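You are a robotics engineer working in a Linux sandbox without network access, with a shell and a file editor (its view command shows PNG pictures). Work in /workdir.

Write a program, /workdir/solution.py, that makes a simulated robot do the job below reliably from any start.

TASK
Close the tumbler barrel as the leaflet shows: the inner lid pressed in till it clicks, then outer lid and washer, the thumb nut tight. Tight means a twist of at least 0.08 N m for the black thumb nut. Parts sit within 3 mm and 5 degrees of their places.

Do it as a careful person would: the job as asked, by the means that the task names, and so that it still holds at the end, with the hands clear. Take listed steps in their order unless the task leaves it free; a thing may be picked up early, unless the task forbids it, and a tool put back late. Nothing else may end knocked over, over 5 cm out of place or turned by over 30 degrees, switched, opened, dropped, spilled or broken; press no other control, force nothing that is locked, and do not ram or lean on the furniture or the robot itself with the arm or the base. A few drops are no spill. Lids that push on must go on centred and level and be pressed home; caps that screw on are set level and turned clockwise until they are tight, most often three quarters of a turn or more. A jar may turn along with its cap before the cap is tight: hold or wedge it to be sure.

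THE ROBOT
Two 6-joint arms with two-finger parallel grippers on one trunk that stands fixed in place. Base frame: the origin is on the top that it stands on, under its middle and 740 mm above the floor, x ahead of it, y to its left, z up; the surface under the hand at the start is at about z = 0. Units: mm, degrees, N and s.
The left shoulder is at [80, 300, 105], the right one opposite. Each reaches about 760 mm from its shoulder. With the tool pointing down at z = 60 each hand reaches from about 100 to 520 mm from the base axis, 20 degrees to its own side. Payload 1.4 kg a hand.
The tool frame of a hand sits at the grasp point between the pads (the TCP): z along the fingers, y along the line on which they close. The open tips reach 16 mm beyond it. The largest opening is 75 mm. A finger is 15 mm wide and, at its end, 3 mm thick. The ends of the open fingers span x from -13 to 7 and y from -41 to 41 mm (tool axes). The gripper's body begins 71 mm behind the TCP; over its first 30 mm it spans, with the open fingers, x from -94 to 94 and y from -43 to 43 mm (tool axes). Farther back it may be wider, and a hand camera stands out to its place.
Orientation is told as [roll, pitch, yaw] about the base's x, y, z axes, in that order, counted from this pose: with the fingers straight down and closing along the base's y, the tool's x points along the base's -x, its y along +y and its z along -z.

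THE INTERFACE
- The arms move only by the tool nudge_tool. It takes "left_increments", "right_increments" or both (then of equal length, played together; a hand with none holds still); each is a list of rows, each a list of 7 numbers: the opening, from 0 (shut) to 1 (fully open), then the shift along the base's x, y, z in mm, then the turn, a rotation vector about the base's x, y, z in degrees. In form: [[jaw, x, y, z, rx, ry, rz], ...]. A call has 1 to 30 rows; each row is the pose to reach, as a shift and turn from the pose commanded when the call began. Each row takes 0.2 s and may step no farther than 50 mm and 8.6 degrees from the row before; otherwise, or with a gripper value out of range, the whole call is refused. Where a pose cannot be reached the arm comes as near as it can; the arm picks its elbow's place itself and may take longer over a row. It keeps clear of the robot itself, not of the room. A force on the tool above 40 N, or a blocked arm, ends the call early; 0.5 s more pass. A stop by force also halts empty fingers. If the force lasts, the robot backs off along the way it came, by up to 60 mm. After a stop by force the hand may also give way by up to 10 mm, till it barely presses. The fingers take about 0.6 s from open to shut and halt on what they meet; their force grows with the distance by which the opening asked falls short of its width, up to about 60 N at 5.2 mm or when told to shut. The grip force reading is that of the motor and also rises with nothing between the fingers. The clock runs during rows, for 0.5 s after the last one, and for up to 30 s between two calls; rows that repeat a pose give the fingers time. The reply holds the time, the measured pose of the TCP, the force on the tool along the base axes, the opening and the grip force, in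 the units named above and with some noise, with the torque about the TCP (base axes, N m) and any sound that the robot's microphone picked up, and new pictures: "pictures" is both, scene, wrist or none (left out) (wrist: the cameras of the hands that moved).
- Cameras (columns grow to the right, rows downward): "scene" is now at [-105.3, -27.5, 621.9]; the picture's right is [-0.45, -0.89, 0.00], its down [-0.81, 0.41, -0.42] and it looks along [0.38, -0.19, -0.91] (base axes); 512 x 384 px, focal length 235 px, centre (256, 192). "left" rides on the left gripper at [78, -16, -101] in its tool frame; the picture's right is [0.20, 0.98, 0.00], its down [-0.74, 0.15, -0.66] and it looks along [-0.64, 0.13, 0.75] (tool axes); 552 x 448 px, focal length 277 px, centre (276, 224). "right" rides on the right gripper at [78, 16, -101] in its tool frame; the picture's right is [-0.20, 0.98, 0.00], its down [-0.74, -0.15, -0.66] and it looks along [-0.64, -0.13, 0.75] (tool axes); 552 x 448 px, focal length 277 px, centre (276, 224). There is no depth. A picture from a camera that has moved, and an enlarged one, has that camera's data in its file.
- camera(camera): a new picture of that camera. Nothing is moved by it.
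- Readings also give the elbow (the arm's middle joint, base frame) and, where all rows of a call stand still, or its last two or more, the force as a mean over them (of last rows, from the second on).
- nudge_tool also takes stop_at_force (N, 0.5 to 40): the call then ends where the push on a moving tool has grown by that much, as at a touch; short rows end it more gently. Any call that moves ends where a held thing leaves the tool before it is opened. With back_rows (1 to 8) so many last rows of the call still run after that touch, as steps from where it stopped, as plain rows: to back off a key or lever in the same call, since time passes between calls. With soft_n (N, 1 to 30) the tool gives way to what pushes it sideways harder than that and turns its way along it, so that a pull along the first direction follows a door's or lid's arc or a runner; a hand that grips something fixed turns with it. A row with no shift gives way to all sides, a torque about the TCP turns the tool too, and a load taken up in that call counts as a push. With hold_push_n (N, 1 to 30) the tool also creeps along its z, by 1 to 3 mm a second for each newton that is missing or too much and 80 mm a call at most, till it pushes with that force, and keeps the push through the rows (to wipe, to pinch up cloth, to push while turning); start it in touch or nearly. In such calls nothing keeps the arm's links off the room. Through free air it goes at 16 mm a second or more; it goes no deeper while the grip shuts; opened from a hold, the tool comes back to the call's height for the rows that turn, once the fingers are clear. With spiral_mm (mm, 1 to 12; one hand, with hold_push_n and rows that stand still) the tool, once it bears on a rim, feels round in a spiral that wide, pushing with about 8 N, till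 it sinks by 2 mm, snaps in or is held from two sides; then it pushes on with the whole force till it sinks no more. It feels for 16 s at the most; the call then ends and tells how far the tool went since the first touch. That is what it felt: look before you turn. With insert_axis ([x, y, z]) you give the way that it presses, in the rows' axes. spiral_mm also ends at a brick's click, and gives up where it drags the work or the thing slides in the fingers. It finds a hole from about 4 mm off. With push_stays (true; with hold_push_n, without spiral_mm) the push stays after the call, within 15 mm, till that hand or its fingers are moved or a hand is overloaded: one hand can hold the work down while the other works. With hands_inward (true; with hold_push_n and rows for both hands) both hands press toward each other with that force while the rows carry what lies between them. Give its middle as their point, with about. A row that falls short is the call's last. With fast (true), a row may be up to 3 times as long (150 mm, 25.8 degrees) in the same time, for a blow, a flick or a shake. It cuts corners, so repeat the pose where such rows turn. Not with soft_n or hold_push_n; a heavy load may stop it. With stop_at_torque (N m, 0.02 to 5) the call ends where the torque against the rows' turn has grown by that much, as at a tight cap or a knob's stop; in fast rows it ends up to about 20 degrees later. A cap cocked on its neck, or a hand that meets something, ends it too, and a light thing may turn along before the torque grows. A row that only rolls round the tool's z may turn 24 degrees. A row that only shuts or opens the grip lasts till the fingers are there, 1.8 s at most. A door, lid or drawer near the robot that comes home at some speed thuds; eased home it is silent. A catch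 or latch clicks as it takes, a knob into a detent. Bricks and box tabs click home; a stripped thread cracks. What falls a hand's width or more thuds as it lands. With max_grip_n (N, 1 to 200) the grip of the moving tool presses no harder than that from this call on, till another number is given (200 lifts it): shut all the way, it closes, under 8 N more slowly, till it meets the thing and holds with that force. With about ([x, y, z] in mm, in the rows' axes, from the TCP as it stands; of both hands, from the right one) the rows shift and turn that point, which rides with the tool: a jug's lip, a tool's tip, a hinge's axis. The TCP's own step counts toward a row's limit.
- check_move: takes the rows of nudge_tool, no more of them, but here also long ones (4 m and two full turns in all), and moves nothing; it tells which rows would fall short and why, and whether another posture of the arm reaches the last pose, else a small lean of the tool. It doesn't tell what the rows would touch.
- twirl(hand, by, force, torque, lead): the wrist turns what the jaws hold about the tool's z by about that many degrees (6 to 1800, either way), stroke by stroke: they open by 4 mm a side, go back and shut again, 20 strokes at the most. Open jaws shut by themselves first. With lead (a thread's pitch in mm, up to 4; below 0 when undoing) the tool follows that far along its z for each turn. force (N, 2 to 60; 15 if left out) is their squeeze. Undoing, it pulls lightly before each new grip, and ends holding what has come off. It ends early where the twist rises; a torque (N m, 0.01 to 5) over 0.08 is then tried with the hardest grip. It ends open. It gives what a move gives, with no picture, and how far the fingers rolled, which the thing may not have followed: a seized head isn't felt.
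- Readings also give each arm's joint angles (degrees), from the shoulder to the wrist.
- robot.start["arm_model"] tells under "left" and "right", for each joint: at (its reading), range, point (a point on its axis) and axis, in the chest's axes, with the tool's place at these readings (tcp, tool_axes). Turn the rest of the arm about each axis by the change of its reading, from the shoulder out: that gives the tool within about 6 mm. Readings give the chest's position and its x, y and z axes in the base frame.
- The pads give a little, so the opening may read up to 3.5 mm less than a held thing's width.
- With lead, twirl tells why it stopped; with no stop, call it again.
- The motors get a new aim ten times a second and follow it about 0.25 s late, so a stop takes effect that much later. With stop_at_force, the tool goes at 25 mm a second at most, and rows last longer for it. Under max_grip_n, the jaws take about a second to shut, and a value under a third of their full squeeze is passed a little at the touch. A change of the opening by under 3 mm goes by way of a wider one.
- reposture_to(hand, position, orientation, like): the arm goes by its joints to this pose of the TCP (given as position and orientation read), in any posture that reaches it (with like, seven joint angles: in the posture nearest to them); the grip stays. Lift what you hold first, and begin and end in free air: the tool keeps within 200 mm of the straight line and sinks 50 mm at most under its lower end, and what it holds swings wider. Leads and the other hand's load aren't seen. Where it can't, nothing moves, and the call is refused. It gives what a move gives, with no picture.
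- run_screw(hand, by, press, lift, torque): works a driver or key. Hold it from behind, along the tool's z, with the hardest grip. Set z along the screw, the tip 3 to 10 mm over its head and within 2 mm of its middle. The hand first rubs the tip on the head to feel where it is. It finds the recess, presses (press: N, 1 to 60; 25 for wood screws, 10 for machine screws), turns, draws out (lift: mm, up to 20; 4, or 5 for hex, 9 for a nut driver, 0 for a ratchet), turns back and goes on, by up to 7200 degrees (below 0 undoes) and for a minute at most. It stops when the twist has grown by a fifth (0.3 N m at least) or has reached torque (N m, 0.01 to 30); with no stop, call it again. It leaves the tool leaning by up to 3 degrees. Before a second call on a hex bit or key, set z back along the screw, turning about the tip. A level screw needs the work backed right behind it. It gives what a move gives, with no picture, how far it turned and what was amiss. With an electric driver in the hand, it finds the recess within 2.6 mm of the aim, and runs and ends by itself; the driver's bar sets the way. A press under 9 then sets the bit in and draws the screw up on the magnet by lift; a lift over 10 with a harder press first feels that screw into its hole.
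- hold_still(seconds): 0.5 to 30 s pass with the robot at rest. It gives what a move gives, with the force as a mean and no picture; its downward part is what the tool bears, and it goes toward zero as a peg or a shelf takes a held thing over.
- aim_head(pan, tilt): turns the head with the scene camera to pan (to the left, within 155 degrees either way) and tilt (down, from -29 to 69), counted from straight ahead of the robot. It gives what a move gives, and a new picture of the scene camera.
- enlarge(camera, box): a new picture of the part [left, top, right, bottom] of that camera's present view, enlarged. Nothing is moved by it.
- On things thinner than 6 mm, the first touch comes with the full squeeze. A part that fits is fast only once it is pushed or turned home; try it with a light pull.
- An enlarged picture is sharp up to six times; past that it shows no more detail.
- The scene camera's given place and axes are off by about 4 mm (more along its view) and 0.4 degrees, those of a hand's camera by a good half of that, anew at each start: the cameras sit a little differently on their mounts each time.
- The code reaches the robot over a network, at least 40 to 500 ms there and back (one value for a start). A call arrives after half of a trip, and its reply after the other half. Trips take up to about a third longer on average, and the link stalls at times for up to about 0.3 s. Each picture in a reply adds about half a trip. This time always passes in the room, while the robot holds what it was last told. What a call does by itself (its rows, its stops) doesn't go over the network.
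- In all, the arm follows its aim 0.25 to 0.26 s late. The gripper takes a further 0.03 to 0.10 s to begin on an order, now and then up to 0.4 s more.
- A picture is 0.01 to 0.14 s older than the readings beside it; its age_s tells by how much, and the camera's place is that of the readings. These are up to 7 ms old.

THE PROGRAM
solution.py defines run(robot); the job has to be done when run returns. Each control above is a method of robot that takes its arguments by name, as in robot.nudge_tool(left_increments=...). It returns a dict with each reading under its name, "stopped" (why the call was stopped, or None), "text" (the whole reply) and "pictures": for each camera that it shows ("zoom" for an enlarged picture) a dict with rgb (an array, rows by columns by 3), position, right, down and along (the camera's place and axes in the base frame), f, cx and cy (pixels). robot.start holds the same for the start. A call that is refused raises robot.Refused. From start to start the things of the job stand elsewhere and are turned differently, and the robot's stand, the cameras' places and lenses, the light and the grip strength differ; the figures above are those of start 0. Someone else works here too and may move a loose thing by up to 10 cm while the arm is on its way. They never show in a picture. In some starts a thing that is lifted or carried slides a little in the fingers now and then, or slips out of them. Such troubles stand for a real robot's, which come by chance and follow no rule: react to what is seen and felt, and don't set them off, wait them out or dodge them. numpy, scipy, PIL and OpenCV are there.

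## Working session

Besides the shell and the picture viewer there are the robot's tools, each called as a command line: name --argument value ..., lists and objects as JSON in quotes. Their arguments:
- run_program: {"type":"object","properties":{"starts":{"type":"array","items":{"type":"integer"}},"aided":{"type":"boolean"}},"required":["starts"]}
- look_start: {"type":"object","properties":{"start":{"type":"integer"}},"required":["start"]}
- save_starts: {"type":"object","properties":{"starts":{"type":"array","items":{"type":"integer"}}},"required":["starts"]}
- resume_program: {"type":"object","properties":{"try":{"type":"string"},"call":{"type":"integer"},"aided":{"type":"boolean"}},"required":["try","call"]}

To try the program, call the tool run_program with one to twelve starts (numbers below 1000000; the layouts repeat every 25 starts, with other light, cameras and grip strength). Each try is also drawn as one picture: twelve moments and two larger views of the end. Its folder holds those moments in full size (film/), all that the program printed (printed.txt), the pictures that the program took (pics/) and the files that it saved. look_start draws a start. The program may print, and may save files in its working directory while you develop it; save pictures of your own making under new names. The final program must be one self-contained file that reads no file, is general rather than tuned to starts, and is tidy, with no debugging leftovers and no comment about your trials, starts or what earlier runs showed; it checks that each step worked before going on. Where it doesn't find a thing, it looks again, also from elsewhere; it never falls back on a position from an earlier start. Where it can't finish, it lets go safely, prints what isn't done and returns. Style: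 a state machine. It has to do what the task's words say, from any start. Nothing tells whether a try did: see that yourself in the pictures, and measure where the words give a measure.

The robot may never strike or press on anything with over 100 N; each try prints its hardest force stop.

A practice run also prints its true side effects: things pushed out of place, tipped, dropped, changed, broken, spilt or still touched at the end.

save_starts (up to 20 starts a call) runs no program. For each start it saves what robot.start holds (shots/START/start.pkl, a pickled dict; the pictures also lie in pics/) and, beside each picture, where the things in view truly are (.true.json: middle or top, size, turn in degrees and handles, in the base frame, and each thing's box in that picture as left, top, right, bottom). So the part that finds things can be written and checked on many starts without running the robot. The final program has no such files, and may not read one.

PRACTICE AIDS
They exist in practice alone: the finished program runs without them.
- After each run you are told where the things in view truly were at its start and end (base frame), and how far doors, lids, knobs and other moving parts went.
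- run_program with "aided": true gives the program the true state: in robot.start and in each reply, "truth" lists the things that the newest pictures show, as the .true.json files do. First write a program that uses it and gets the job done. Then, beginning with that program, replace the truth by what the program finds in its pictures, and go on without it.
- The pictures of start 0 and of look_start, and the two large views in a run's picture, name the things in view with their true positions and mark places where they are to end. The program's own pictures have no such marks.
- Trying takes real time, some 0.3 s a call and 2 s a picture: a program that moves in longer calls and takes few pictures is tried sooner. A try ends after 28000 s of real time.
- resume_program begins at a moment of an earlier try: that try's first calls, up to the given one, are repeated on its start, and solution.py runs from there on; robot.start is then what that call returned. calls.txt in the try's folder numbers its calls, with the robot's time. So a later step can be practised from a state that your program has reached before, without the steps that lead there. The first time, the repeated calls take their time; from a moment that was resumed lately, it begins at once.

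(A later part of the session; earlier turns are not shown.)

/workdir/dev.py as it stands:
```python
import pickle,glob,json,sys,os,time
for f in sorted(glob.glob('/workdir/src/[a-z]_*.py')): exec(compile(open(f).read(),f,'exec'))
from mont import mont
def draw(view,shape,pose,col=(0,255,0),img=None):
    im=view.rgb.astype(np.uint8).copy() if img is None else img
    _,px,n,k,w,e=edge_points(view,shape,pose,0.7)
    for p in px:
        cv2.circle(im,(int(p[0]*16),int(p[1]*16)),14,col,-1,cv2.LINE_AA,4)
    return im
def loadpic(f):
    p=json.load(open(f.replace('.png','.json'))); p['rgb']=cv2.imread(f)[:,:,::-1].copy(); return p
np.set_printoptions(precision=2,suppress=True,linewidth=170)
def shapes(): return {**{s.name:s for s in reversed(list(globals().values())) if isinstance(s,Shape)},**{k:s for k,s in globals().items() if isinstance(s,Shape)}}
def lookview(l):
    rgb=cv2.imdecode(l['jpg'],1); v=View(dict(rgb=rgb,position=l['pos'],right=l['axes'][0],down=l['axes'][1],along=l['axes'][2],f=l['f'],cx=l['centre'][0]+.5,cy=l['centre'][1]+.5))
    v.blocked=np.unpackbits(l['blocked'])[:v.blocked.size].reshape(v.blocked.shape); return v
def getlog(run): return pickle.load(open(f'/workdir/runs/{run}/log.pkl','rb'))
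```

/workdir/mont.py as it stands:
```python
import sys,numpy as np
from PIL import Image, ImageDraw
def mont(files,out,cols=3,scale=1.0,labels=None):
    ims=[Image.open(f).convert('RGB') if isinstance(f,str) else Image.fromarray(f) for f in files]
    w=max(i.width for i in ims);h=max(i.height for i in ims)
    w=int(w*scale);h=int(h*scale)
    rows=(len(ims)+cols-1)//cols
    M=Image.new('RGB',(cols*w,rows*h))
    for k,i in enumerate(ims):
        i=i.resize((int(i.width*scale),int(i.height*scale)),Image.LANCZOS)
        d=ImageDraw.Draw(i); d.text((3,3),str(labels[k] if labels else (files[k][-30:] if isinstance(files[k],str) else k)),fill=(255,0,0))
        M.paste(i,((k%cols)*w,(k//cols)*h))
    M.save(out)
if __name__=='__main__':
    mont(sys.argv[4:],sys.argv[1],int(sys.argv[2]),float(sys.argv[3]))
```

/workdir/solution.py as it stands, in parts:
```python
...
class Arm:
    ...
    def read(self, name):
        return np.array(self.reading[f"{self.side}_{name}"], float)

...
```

View /workdir/v/a.png

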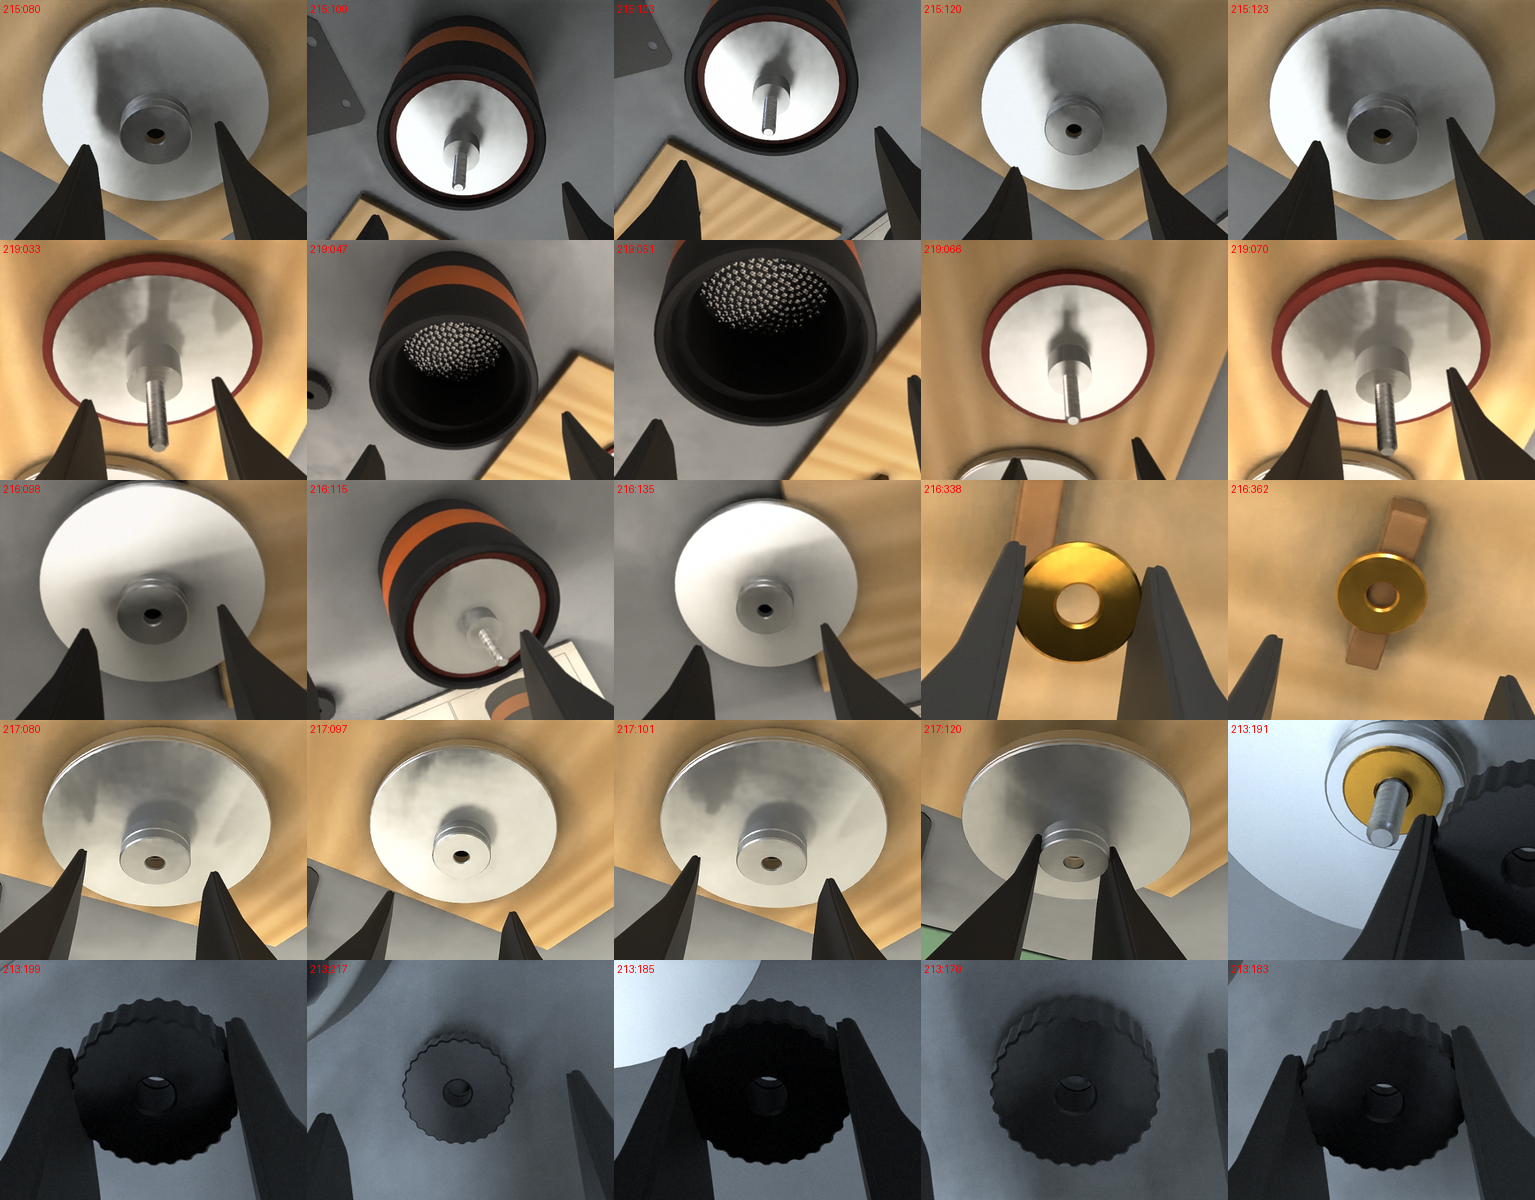

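View /workdir/v/b.png

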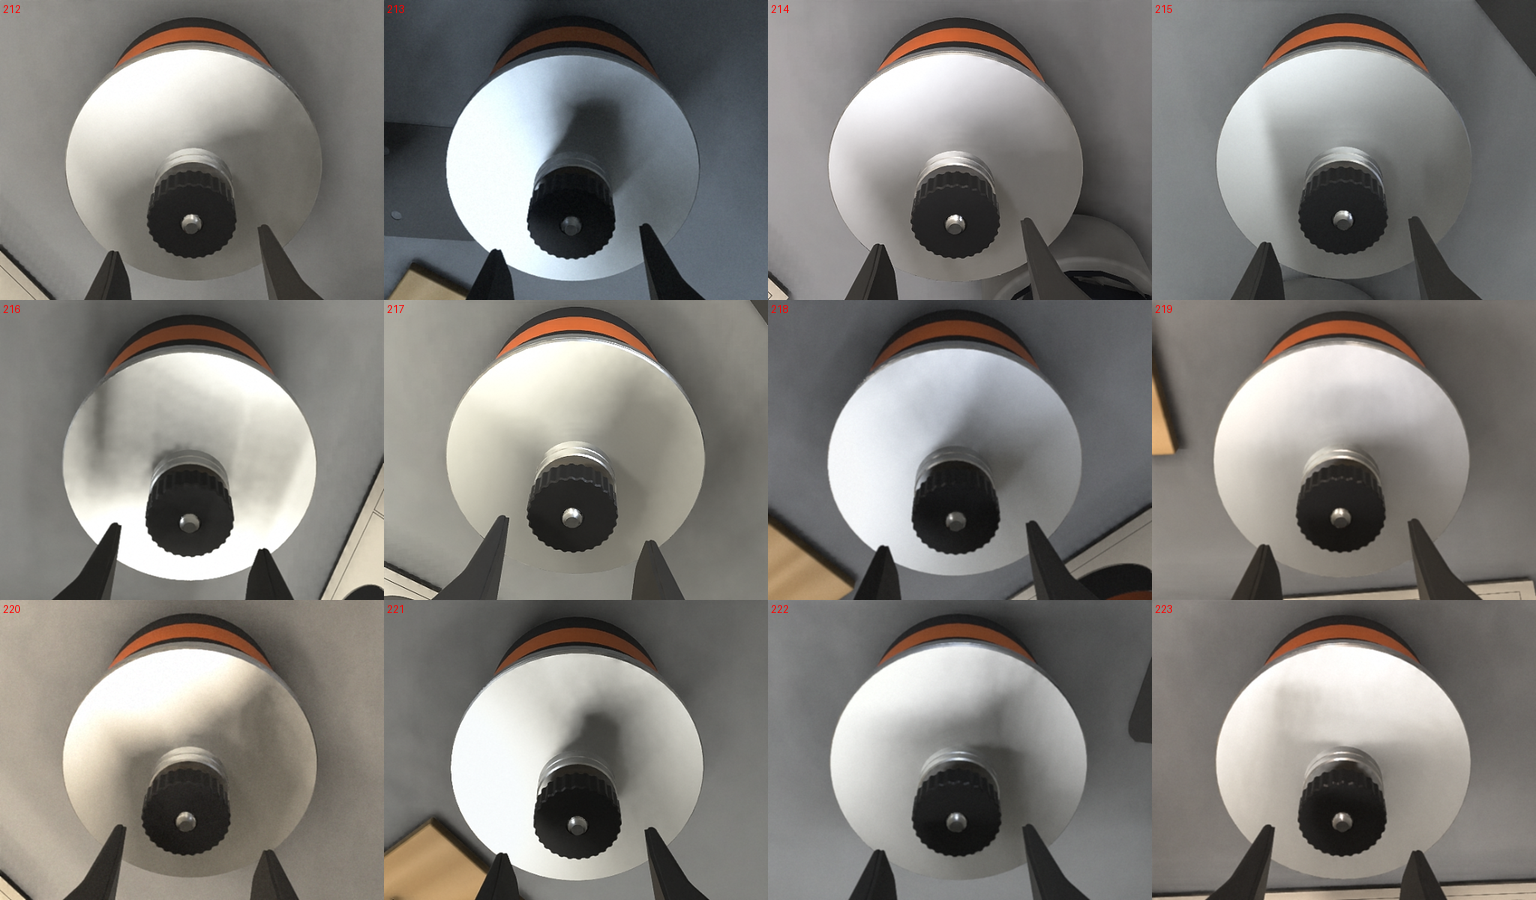

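run_program --starts '[224,225,226,227,228,229,230,231,232,233,234,235]' --aided false

```text
start 224: the program ran to its end; ended at 569 s after 365 calls; force stops 0; side effects: none; picture: runs/037_start224/film.png
truly, at the start (base frame, mm): tumbler barrel middle [117.0, -67.0, 40.0], turned 80.0 degrees; outer lid middle [413.0, -388.0, 19.0], turned -59.0 degrees; brass washer middle [251.0, -292.0, 18.0], turned 118.0 degrees; inner lid middle [244.0, -226.0, 31.0], turned -147.0 degrees; black thumb nut middle [276.0, -396.0, 16.0], turned 42.0 degrees; lid board middle [323.0, -310.0, 9.0], turned -62.0 degrees; tumbler barrel leaflet middle [396.0, 3.0, 133.0], turned -43.0 degrees; purple display cloth middle [769.0, -435.0, 16.0], its own corners [[742.0, -444.0, 1.0], [823.0, -519.0, 1.0], [773.0, -512.0, 3.0], [800.0, -359.0, 1.0]], 31% lying open; yellow dusting cloth middle [654.0, -635.0, 21.0], its own corners [[682.0, -577.0, 1.0], [717.0, -674.0, 1.0], [644.0, -680.0, 1.0], [579.0, -561.0, 1.0]], 22% lying open
truly, at the end (base frame, mm): tumbler barrel middle [118.0, -68.0, 40.0], turned 81.0 degrees; outer lid middle [117.0, -67.0, 84.0], turned 32.0 degrees; inner lid middle [118.0, -68.0, 90.0], turned -100.0 degrees; black thumb nut middle [118.0, -68.0, 102.0], turned 140.0 degrees; lid board middle [323.0, -310.0, 9.0], turned -62.0 degrees; tumbler barrel leaflet middle [396.0, 3.0, 133.0], turned -43.0 degrees
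The barrel is closed.

start 225: the program ran to its end; ended at 572 s after 371 calls; force stops 0; side effects: none; picture: runs/037_start225/film.png
truly, at the start (base frame, mm): tumbler barrel middle [117.0, -50.0, 40.0], turned -1.0 degrees; outer lid middle [349.0, -360.0, 19.0], turned 153.0 degrees; inner lid middle [265.0, -209.0, 31.0], turned -158.0 degrees; black thumb nut middle [30.0, -148.0, 7.0], turned 144.0 degrees; lid board middle [309.0, -268.0, 9.0], turned -39.0 degrees; tumbler barrel leaflet middle [418.0, 5.0, 133.0], turned -55.0 degrees; purple display cloth middle [769.0, -435.0, 16.0], its own corners [[742.0, -444.0, 1.0], [823.0, -519.0, 1.0], [773.0, -512.0, 3.0], [800.0, -359.0, 1.0]], 31% lying open; yellow dusting cloth middle [654.0, -635.0, 21.0], its own corners [[682.0, -577.0, 1.0], [717.0, -674.0, 1.0], [644.0, -680.0, 1.0], [579.0, -561.0, 1.0]], 22% lying open
truly, at the end (base frame, mm): tumbler barrel middle [117.0, -48.0, 40.0], turned 3.0 degrees; outer lid middle [117.0, -48.0, 84.0], turned -119.0 degrees; inner lid middle [117.0, -48.0, 90.0], turned -111.0 degrees; black thumb nut middle [117.0, -48.0, 102.0], turned 57.0 degrees; lid board middle [309.0, -268.0, 9.0], turned -39.0 degrees; tumbler barrel leaflet middle [418.0, 5.0, 133.0], turned -55.0 degrees
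The barrel is closed.

start 226: the program ran to its end; ended at 766 s after 525 calls; force stops 0; side effects: none; picture: runs/037_start226/film.png
truly, at the start (base frame, mm): tumbler barrel middle [220.0, 138.0, 40.0], turned -124.0 degrees; outer lid middle [232.0, -212.0, 17.0], turned -116.0 degrees; brass washer middle [114.0, -48.0, 18.0], turned 95.0 degrees; inner lid middle [205.0, 1.0, 31.0], turned 79.0 degrees; black thumb nut middle [63.0, 130.0, 7.0], turned -62.0 degrees; purple display cloth middle [386.0, -551.0, 16.0], its own corners [[361.0, -538.0, 1.0], [365.0, -649.0, 1.0], [334.0, -608.0, 3.0], [462.0, -519.0, 1.0]], 31% lying open; tumbler barrel leaflet middle [440.0, 52.0, 133.0], turned -95.0 degrees; lid board middle [173.0, -93.0, 9.0], turned -85.0 degrees; yellow dusting cloth middle [163.0, -612.0, 21.0], its own corners [[224.0, -591.0, 1.0], [181.0, -683.0, 1.0], [125.0, -636.0, 1.0], [163.0, -506.0, 1.0]], 22% lying open
truly, at the end (base frame, mm): tumbler barrel middle [156.0, 176.0, 40.0], turned -123.0 degrees; outer lid middle [156.0, 176.0, 84.0], turned -142.0 degrees; inner lid middle [156.0, 176.0, 90.0], turned 87.0 degrees; black thumb nut middle [156.0, 176.0, 102.0], turned -2.0 degrees; purple display cloth middle [386.0, -551.0, 16.0], its own corners [[361.0, -538.0, 1.0], [365.0, -649.0, 1.0], [334.0, -608.0, 3.0], [462.0, -519.0, 1.0]], 31% lying open; tumbler barrel leaflet middle [440.0, 52.0, 133.0], turned -95.0 degrees; lid board middle [173.0, -93.0, 9.0], turned -85.0 degrees; yellow dusting cloth middle [163.0, -612.0, 21.0], its own corners [[224.0, -591.0, 1.0], [181.0, -683.0, 1.0], [125.0, -636.0, 1.0], [163.0, -506.0, 1.0]], 22% lying open
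Trouble: the barrel is not where it was
The barrel is closed.

start 227: the program ran to its end; ended at 693 s after 429 calls; force stops 0; side effects: none; picture: runs/037_start227/film.png
truly, at the start (base frame, mm): tumbler barrel middle [117.0, -57.0, 40.0], turned 60.0 degrees; outer lid middle [406.0, -384.0, 16.0], turned 84.0 degrees; inner lid middle [306.0, -167.0, 31.0], turned -117.0 degrees; black thumb nut middle [288.0, -466.0, 7.0], turned 141.0 degrees; lid board middle [321.0, -279.0, 9.0], turned -43.0 degrees; tumbler barrel leaflet middle [372.0, 7.0, 133.0], turned -43.0 degrees; purple display cloth middle [769.0, -435.0, 16.0], its own corners [[742.0, -444.0, 1.0], [823.0, -519.0, 1.0], [773.0, -512.0, 3.0], [800.0, -359.0, 1.0]], 31% lying open; yellow dusting cloth middle [654.0, -635.0, 21.0], its own corners [[682.0, -577.0, 1.0], [717.0, -674.0, 1.0], [644.0, -680.0, 1.0], [579.0, -561.0, 1.0]], 22% lying open
truly, at the end (base frame, mm): tumbler barrel middle [117.0, -58.0, 40.0], turned 61.0 degrees; outer lid middle [117.0, -58.0, 84.0], turned -179.0 degrees; inner lid middle [117.0, -58.0, 90.0], turned -83.0 degrees; black thumb nut middle [117.0, -58.0, 102.0], turned -111.0 degrees; lid board middle [320.0, -278.0, 9.0], turned -43.0 degrees; tumbler barrel leaflet middle [372.0, 7.0, 133.0], turned -43.0 degrees
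Trouble: the right arm was stopped on its way: stopped in row 9 (right hand): the held thing left the tool; the commanded pose is now the measured one
Trouble: the outer lid is not where it was
Trouble: the right arm was stopped: stopped in row 1 (right hand): the held thing left the tool; the commanded pose is now the measured one
The barrel is closed.

start 228: the program ran to its end; ended at 734 s after 525 calls; force stops 0; side effects: none; picture: runs/037_start228/film.png
truly, at the start (base frame, mm): tumbler barrel middle [126.0, -47.0, 40.0], turned -113.0 degrees; outer lid middle [297.0, -297.0, 19.0], turned -64.0 degrees; inner lid middle [284.0, -166.0, 31.0], turned 135.0 degrees; black thumb nut middle [432.0, -414.0, 7.0], turned -79.0 degrees; lid board middle [300.0, -266.0, 9.0], turned -57.0 degrees; tumbler barrel leaflet middle [386.0, 11.0, 133.0], turned -51.0 degrees; purple display cloth middle [769.0, -435.0, 16.0], its own corners [[742.0, -444.0, 1.0], [823.0, -519.0, 1.0], [773.0, -512.0, 3.0], [800.0, -359.0, 1.0]], 31% lying open; yellow dusting cloth middle [654.0, -635.0, 21.0], its own corners [[682.0, -577.0, 1.0], [717.0, -674.0, 1.0], [644.0, -680.0, 1.0], [579.0, -561.0, 1.0]], 22% lying open
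truly, at the end (base frame, mm): tumbler barrel middle [128.0, -45.0, 40.0], turned -114.0 degrees; outer lid middle [128.0, -45.0, 84.0], turned 24.0 degrees; inner lid middle [128.0, -45.0, 90.0], turned -180.0 degrees; black thumb nut middle [128.0, -45.0, 102.0], turned 14.0 degrees; lid board middle [300.0, -266.0, 9.0], turned -57.0 degrees; tumbler barrel leaflet middle [386.0, 11.0, 133.0], turned -51.0 degrees
The barrel is closed.

start 229: the program ran to its end; ended at 603 s after 372 calls; force stops 0; side effects: none; picture: runs/037_start229/film.png
truly, at the start (base frame, mm): tumbler barrel middle [175.0, 212.0, 40.0], turned 153.0 degrees; outer lid middle [234.0, -195.0, 19.0], turned -74.0 degrees; brass washer middle [117.0, -52.0, 18.0], turned 99.0 degrees; inner lid middle [242.0, -51.0, 31.0], turned -43.0 degrees; black thumb nut middle [281.0, 93.0, 7.0], turned -145.0 degrees; purple display cloth middle [386.0, -501.0, 16.0], its own corners [[361.0, -488.0, 1.0], [365.0, -599.0, 1.0], [334.0, -558.0, 3.0], [462.0, -469.0, 1.0]], 31% lying open; tumbler barrel leaflet middle [436.0, 63.0, 133.0], turned -89.0 degrees; lid board middle [179.0, -93.0, 9.0], turned -81.0 degrees; yellow dusting cloth middle [163.0, -562.0, 21.0], its own corners [[224.0, -541.0, 1.0], [181.0, -633.0, 1.0], [125.0, -586.0, 1.0], [163.0, -456.0, 1.0]], 22% lying open
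truly, at the end (base frame, mm): tumbler barrel middle [176.0, 210.0, 40.0], turned 156.0 degrees; outer lid middle [175.0, 211.0, 84.0], turned -14.0 degrees; inner lid middle [176.0, 210.0, 90.0], turned -101.0 degrees; black thumb nut middle [176.0, 210.0, 102.0], turned -102.0 degrees; purple display cloth middle [386.0, -501.0, 16.0], its own corners [[361.0, -488.0, 1.0], [365.0, -599.0, 1.0], [334.0, -558.0, 3.0], [462.0, -469.0, 1.0]], 31% lying open; yellow dusting cloth middle [163.0, -562.0, 21.0], its own corners [[224.0, -541.0, 1.0], [181.0, -633.0, 1.0], [125.0, -586.0, 1.0], [163.0, -456.0, 1.0]], 22% lying open; tumbler barrel leaflet middle [436.0, 63.0, 133.0], turned -89.0 degrees; lid board middle [179.0, -93.0, 9.0], turned -81.0 degrees
The barrel is closed.

start 230: the program ran to its end; ended at 818 s after 530 calls; force stops 0; side effects: none; picture: runs/037_start230/film.png
truly, at the start (base frame, mm): tumbler barrel middle [111.0, -68.0, 40.0], turned 107.0 degrees; outer lid middle [411.0, -350.0, 16.0], turned -63.0 degrees; inner lid middle [224.0, -148.0, 28.0], turned 53.0 degrees; black thumb nut middle [335.0, -160.0, 7.0], turned -123.0 degrees; lid board middle [286.0, -289.0, 9.0], turned -37.0 degrees; tumbler barrel leaflet middle [394.0, 9.0, 133.0], turned -47.0 degrees; purple display cloth middle [769.0, -435.0, 16.0], its own corners [[742.0, -444.0, 1.0], [823.0, -519.0, 1.0], [773.0, -512.0, 3.0], [800.0, -359.0, 1.0]], 31% lying open; yellow dusting cloth middle [654.0, -635.0, 21.0], its own corners [[682.0, -577.0, 1.0], [717.0, -674.0, 1.0], [644.0, -680.0, 1.0], [579.0, -561.0, 1.0]], 22% lying open
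truly, at the end (base frame, mm): tumbler barrel middle [113.0, -62.0, 40.0], turned 107.0 degrees; outer lid middle [112.0, -63.0, 84.0], turned 41.0 degrees; inner lid middle [113.0, -62.0, 90.0], turned 75.0 degrees; black thumb nut middle [113.0, -62.0, 102.0], turned -22.0 degrees; lid board middle [286.0, -289.0, 9.0], turned -37.0 degrees; tumbler barrel leaflet middle [394.0, 9.0, 133.0], turned -47.0 degrees
Trouble: the right arm was stopped: stopped in row 4 (right hand): the held thing left the tool; the commanded pose is now the measured one
Trouble: the right arm does not reach that far
Trouble: the washer does not sit where it belongs
The barrel is closed.

start 231: the program ran to its end; ended at 640 s after 370 calls; force stops 0; side effects: none; picture: runs/037_start231/film.png
truly, at the start (base frame, mm): tumbler barrel middle [132.0, -68.0, 40.0], turned -169.0 degrees; outer lid middle [358.0, -413.0, 18.0], turned -137.0 degrees; inner lid middle [320.0, -273.0, 31.0], turned 64.0 degrees; black thumb nut middle [434.0, -340.0, 16.0], turned -113.0 degrees; lid board middle [309.0, -303.0, 9.0], turned -53.0 degrees; tumbler barrel leaflet middle [395.0, 17.0, 133.0], turned -41.0 degrees; purple display cloth middle [769.0, -435.0, 16.0], its own corners [[742.0, -444.0, 1.0], [823.0, -519.0, 1.0], [773.0, -512.0, 3.0], [800.0, -359.0, 1.0]], 31% lying open; yellow dusting cloth middle [654.0, -635.0, 21.0], its own corners [[682.0, -577.0, 1.0], [717.0, -674.0, 1.0], [644.0, -680.0, 1.0], [579.0, -561.0, 1.0]], 22% lying open
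truly, at the end (base frame, mm): tumbler barrel middle [133.0, -68.0, 40.0], turned -166.0 degrees; outer lid middle [133.0, -68.0, 84.0], turned -29.0 degrees; inner lid middle [133.0, -67.0, 90.0], turned 132.0 degrees; black thumb nut middle [133.0, -67.0, 102.0], turned -93.0 degrees; lid board middle [309.0, -303.0, 9.0], turned -53.0 degrees; tumbler barrel leaflet middle [395.0, 17.0, 133.0], turned -41.0 degrees
The barrel is closed.

start 232: the program ran to its end; ended at 687 s after 421 calls; force stops 0; side effects: none; picture: runs/037_start232/film.png
truly, at the start (base frame, mm): tumbler barrel middle [94.0, -95.0, 40.0], turned 123.0 degrees; outer lid middle [403.0, -283.0, 19.0], turned 126.0 degrees; inner lid middle [318.0, -208.0, 31.0], turned 134.0 degrees; black thumb nut middle [232.0, -163.0, 7.0], turned 27.0 degrees; lid board middle [311.0, -304.0, 9.0], turned -40.0 degrees; tumbler barrel leaflet middle [368.0, 21.0, 133.0], turned -45.0 degrees; purple display cloth middle [769.0, -435.0, 16.0], its own corners [[742.0, -444.0, 1.0], [823.0, -519.0, 1.0], [773.0, -512.0, 3.0], [800.0, -359.0, 1.0]], 31% lying open; yellow dusting cloth middle [654.0, -635.0, 21.0], its own corners [[682.0, -577.0, 1.0], [717.0, -674.0, 1.0], [644.0, -680.0, 1.0], [579.0, -561.0, 1.0]], 22% lying open
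truly, at the end (base frame, mm): tumbler barrel middle [94.0, -94.0, 40.0], turned 126.0 degrees; outer lid middle [94.0, -94.0, 84.0], turned -154.0 degrees; inner lid middle [94.0, -94.0, 90.0], turned -176.0 degrees; black thumb nut middle [94.0, -94.0, 102.0], turned 53.0 degrees; lid board middle [311.0, -304.0, 9.0], turned -40.0 degrees; tumbler barrel leaflet middle [368.0, 21.0, 133.0], turned -45.0 degrees
The barrel is closed.

start 233: the program ran to its end; ended at 682 s after 463 calls; force stops 0; side effects: none; picture: runs/037_start233/film.png
truly, at the start (base frame, mm): tumbler barrel middle [82.0, -66.0, 40.0], turned -133.0 degrees; outer lid middle [413.0, -309.0, 19.0], turned -37.0 degrees; inner lid middle [298.0, -161.0, 31.0], turned 144.0 degrees; black thumb nut middle [368.0, -385.0, 16.0], turned 152.0 degrees; lid board middle [329.0, -296.0, 9.0], turned -38.0 degrees; tumbler barrel leaflet middle [403.0, 14.0, 133.0], turned -38.0 degrees; purple display cloth middle [769.0, -435.0, 16.0], its own corners [[742.0, -444.0, 1.0], [823.0, -519.0, 1.0], [773.0, -512.0, 3.0], [800.0, -359.0, 1.0]], 31% lying open; yellow dusting cloth middle [654.0, -635.0, 21.0], its own corners [[682.0, -577.0, 1.0], [717.0, -674.0, 1.0], [644.0, -680.0, 1.0], [579.0, -561.0, 1.0]], 22% lying open
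truly, at the end (base frame, mm): tumbler barrel middle [81.0, -70.0, 40.0], turned -134.0 degrees; outer lid middle [82.0, -70.0, 84.0], turned -10.0 degrees; inner lid middle [81.0, -70.0, 90.0], turned 123.0 degrees; black thumb nut middle [81.0, -70.0, 102.0], turned -163.0 degrees; lid board middle [329.0, -296.0, 9.0], turned -38.0 degrees; tumbler barrel leaflet middle [403.0, 14.0, 133.0], turned -38.0 degrees
The barrel is closed.

start 234: the program ran to its end; ended at 727 s after 503 calls; force stops 0; side effects: none; picture: runs/037_start234/film.png
truly, at the start (base frame, mm): tumbler barrel middle [183.0, -90.0, 40.0], turned 154.0 degrees; outer lid middle [326.0, -329.0, 19.0], turned -129.0 degrees; inner lid middle [320.0, -169.0, 31.0], turned 133.0 degrees; black thumb nut middle [304.0, -431.0, 16.0], turned -79.0 degrees; lid board middle [306.0, -295.0, 9.0], turned -46.0 degrees; tumbler barrel leaflet middle [370.0, 7.0, 133.0], turned -48.0 degrees; purple display cloth middle [769.0, -435.0, 16.0], its own corners [[742.0, -444.0, 1.0], [823.0, -519.0, 1.0], [773.0, -512.0, 3.0], [800.0, -359.0, 1.0]], 31% lying open; yellow dusting cloth middle [654.0, -635.0, 21.0], its own corners [[682.0, -577.0, 1.0], [717.0, -674.0, 1.0], [644.0, -680.0, 1.0], [579.0, -561.0, 1.0]], 22% lying open
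truly, at the end (base frame, mm): tumbler barrel middle [187.0, -88.0, 40.0], turned 152.0 degrees; outer lid middle [186.0, -88.0, 84.0], turned -67.0 degrees; inner lid middle [187.0, -88.0, 90.0], turned -169.0 degrees; black thumb nut middle [187.0, -88.0, 102.0], turned -9.0 degrees; lid board middle [306.0, -295.0, 9.0], turned -46.0 degrees; tumbler barrel leaflet middle [370.0, 7.0, 133.0], turned -48.0 degrees
The barrel is closed.

start 235: the program ran to its end; ended at 874 s after 543 calls; force stops 0; side effects: none; picture: runs/037_start235/film.png
truly, at the start (base frame, mm): tumbler barrel middle [107.0, -76.0, 40.0], turned -89.0 degrees; outer lid middle [463.0, -418.0, 15.0], turned -129.0 degrees; inner lid middle [308.0, -236.0, 31.0], turned -67.0 degrees; black thumb nut middle [319.0, -508.0, 16.0], turned -10.0 degrees; lid board middle [309.0, -369.0, 9.0], turned -49.0 degrees; tumbler barrel leaflet middle [368.0, -50.0, 133.0], turned -42.0 degrees; purple display cloth middle [769.0, -505.0, 16.0], its own corners [[742.0, -515.0, 1.0], [823.0, -590.0, 1.0], [773.0, -582.0, 3.0], [800.0, -430.0, 1.0]], 31% lying open
truly, at the end (base frame, mm): tumbler barrel middle [106.0, -77.0, 40.0], turned -89.0 degrees; outer lid middle [106.0, -77.0, 84.0], turned 53.0 degrees; inner lid middle [106.0, -77.0, 90.0], turned 117.0 degrees; black thumb nut middle [106.0, -77.0, 102.0], turned 107.0 degrees; lid board middle [309.0, -369.0, 9.0], turned -49.0 degrees; tumbler barrel leaflet middle [368.0, -50.0, 133.0], turned -42.0 degrees
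Trouble: the right arm was stopped on its way: stopped in row 9 (right hand): the held thing left the tool; the commanded pose is now the measured one
Trouble: the right arm was stopped on its way: stopped in row 16 (right hand): the held thing left the tool; the commanded pose is now the measured one
Trouble: the outer lid is not where it was
Trouble: the right arm was stopped: stopped in row 6 (right hand): the held thing left the tool; the commanded pose is now the measured one
Trouble: the right arm was held up
Trouble: the right arm fell short
The barrel is closed.
```

```bash
cd /workdir && cmp solution.py runs/037_start235/solution.py && cmp solution.py runs/036_start212/solution.py && echo same; python3 - <<'EOF'
exec(open('dev.py').read())
from PIL import Image
ims=[];lab=[]
for r in range(224,236):
    f=sorted(glob.glob(f'runs/037_start{r}/pics/*.png'))[-2]; ims.append(cv2.resize(np.array(Image.open(f).convert('RGB')),(512,400))); lab.append(str(r))
mont(ims,'v/b.png',6,0.5,lab)
for r,n in ((226,24),(227,72),(230,80),(235,96)):
    F=sorted(glob.glob(f'runs/037_start{r}/pics/*.png'))[8:8+n]
    mont([cv2.resize(np.array(Image.open(f).convert('RGB')),(512,400)) for f in F],f'v/s{r}.png',12,0.25,[f.split('/')[-1][:3] for f in F])
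A=[cv2.imread(f'v/s{r}.png') for r in (226,227,230,235)]
cv2.imwrite('v/a.png',np.vstack([A[0],np.full((12,A[0].shape[1],3),255,np.uint8),A[1]]))
cv2.imwrite('v/c.png',np.vstack([A[2],np.full((12,A[0].shape[1],3),255,np.uint8),A[3]]))
EOF
```

```text
same
```

View /workdir/v/a.png

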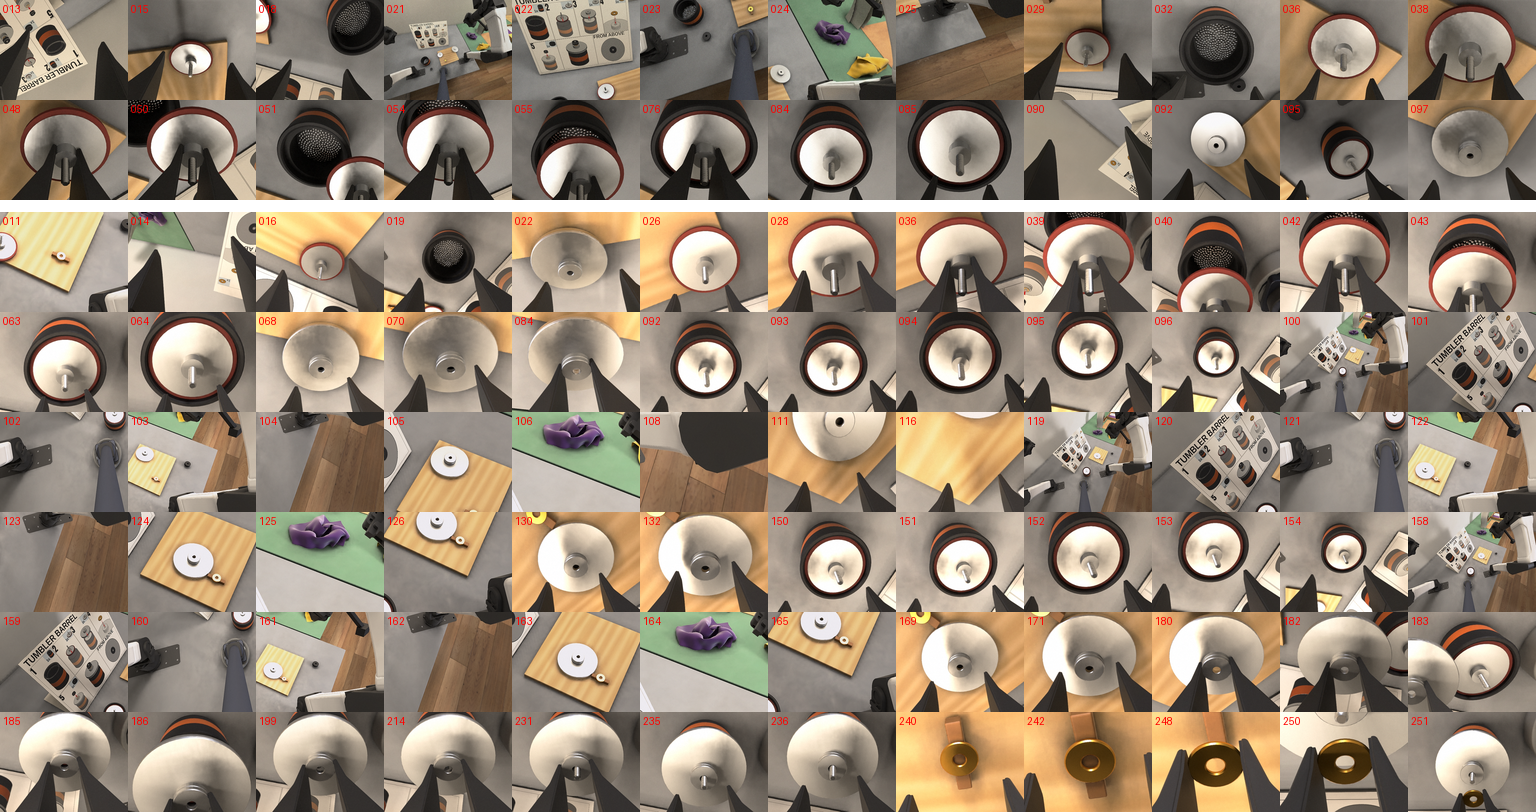

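View /workdir/v/c.png

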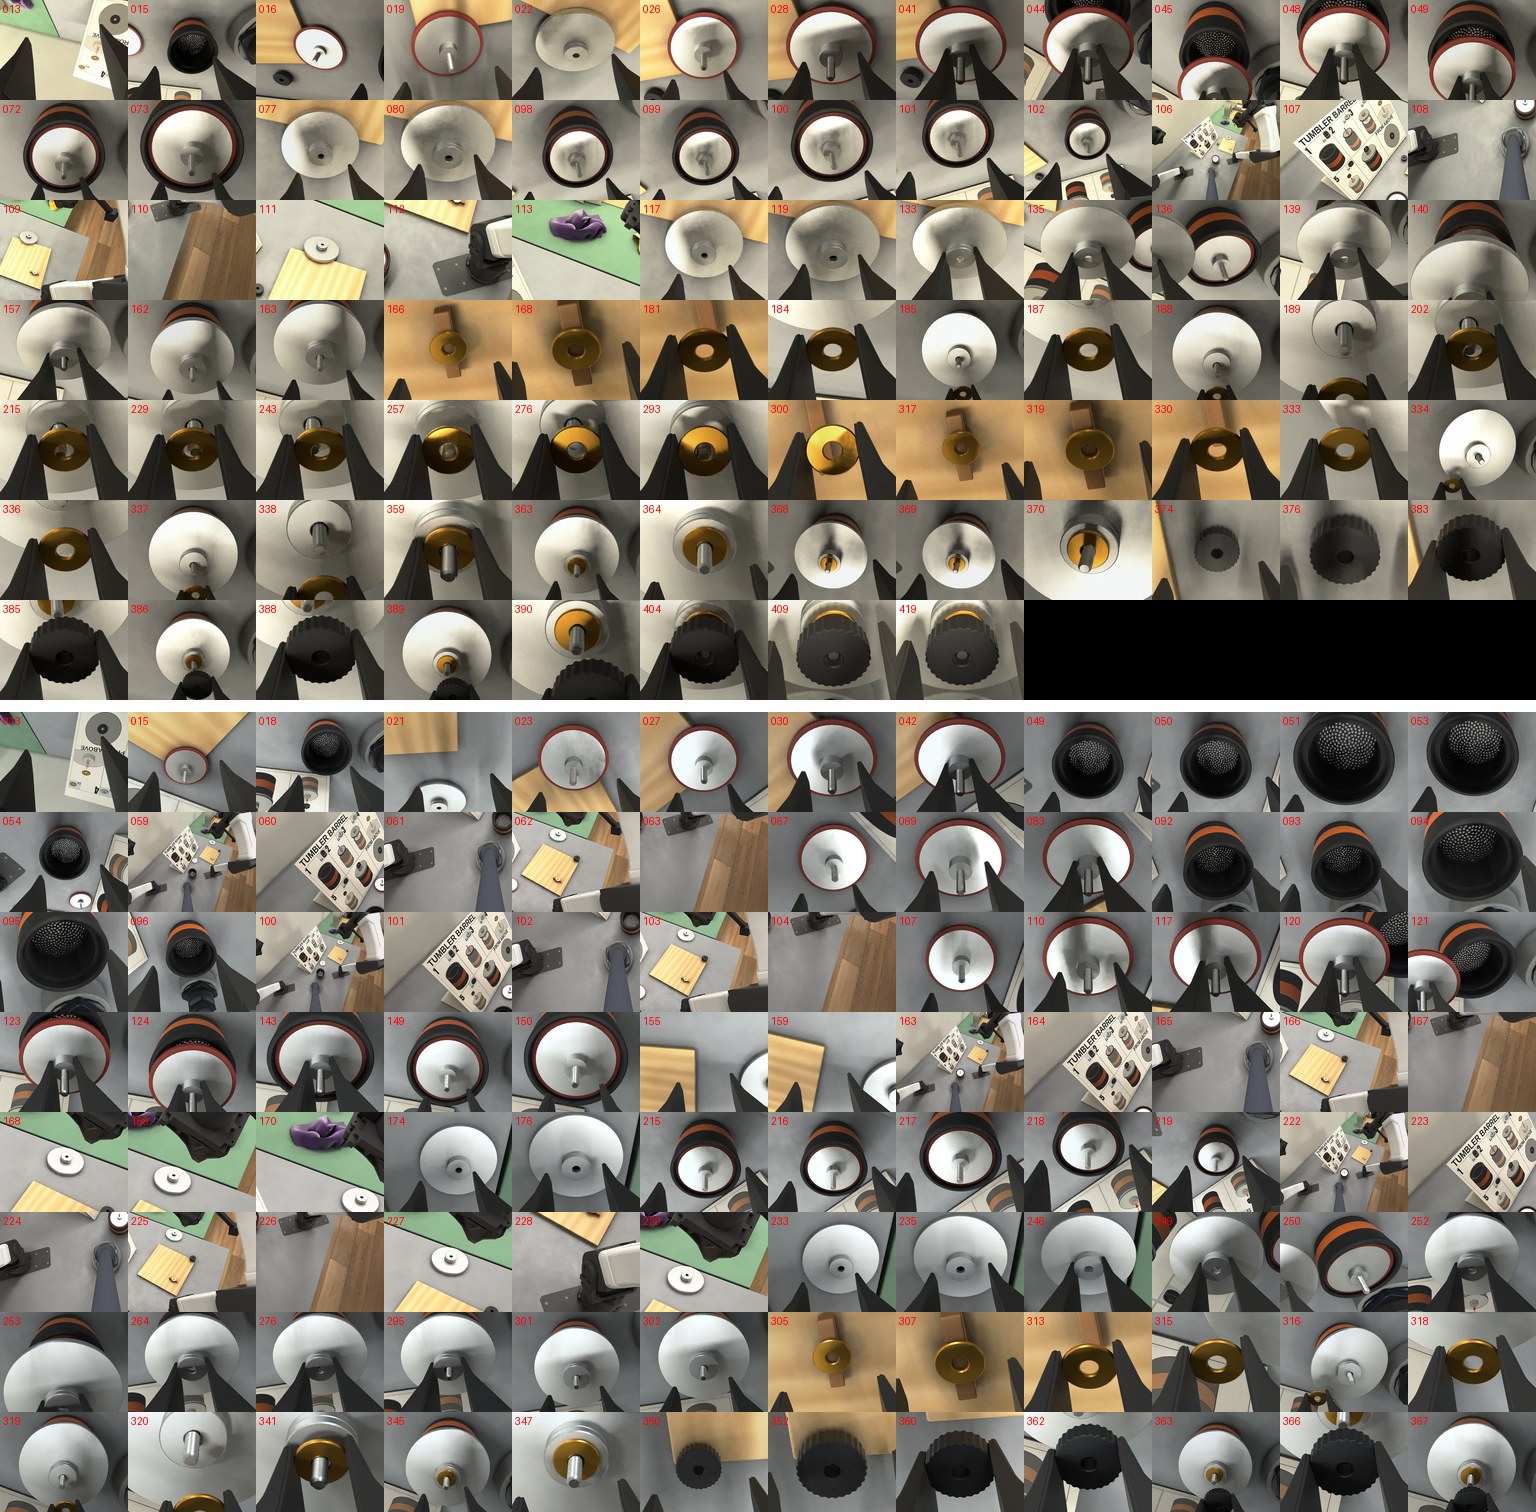

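View /workdir/v/b.png

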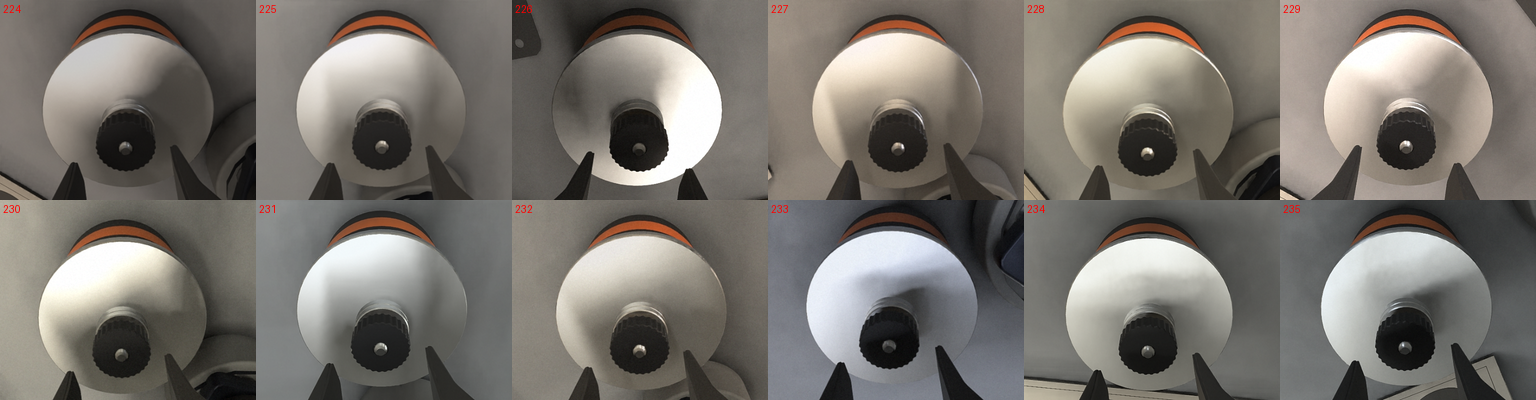

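```bash
cd /workdir && cmp solution.py good_036.py && echo identical && python3 -m py_compile solution.py && echo compiles && wc -l solution.py && grep -nE "open\(|pickle|truth|imwrite|np\.(load|save)|\.save\(" solution.py | head
```

```text
identical
compiles
1953 solution.py
```

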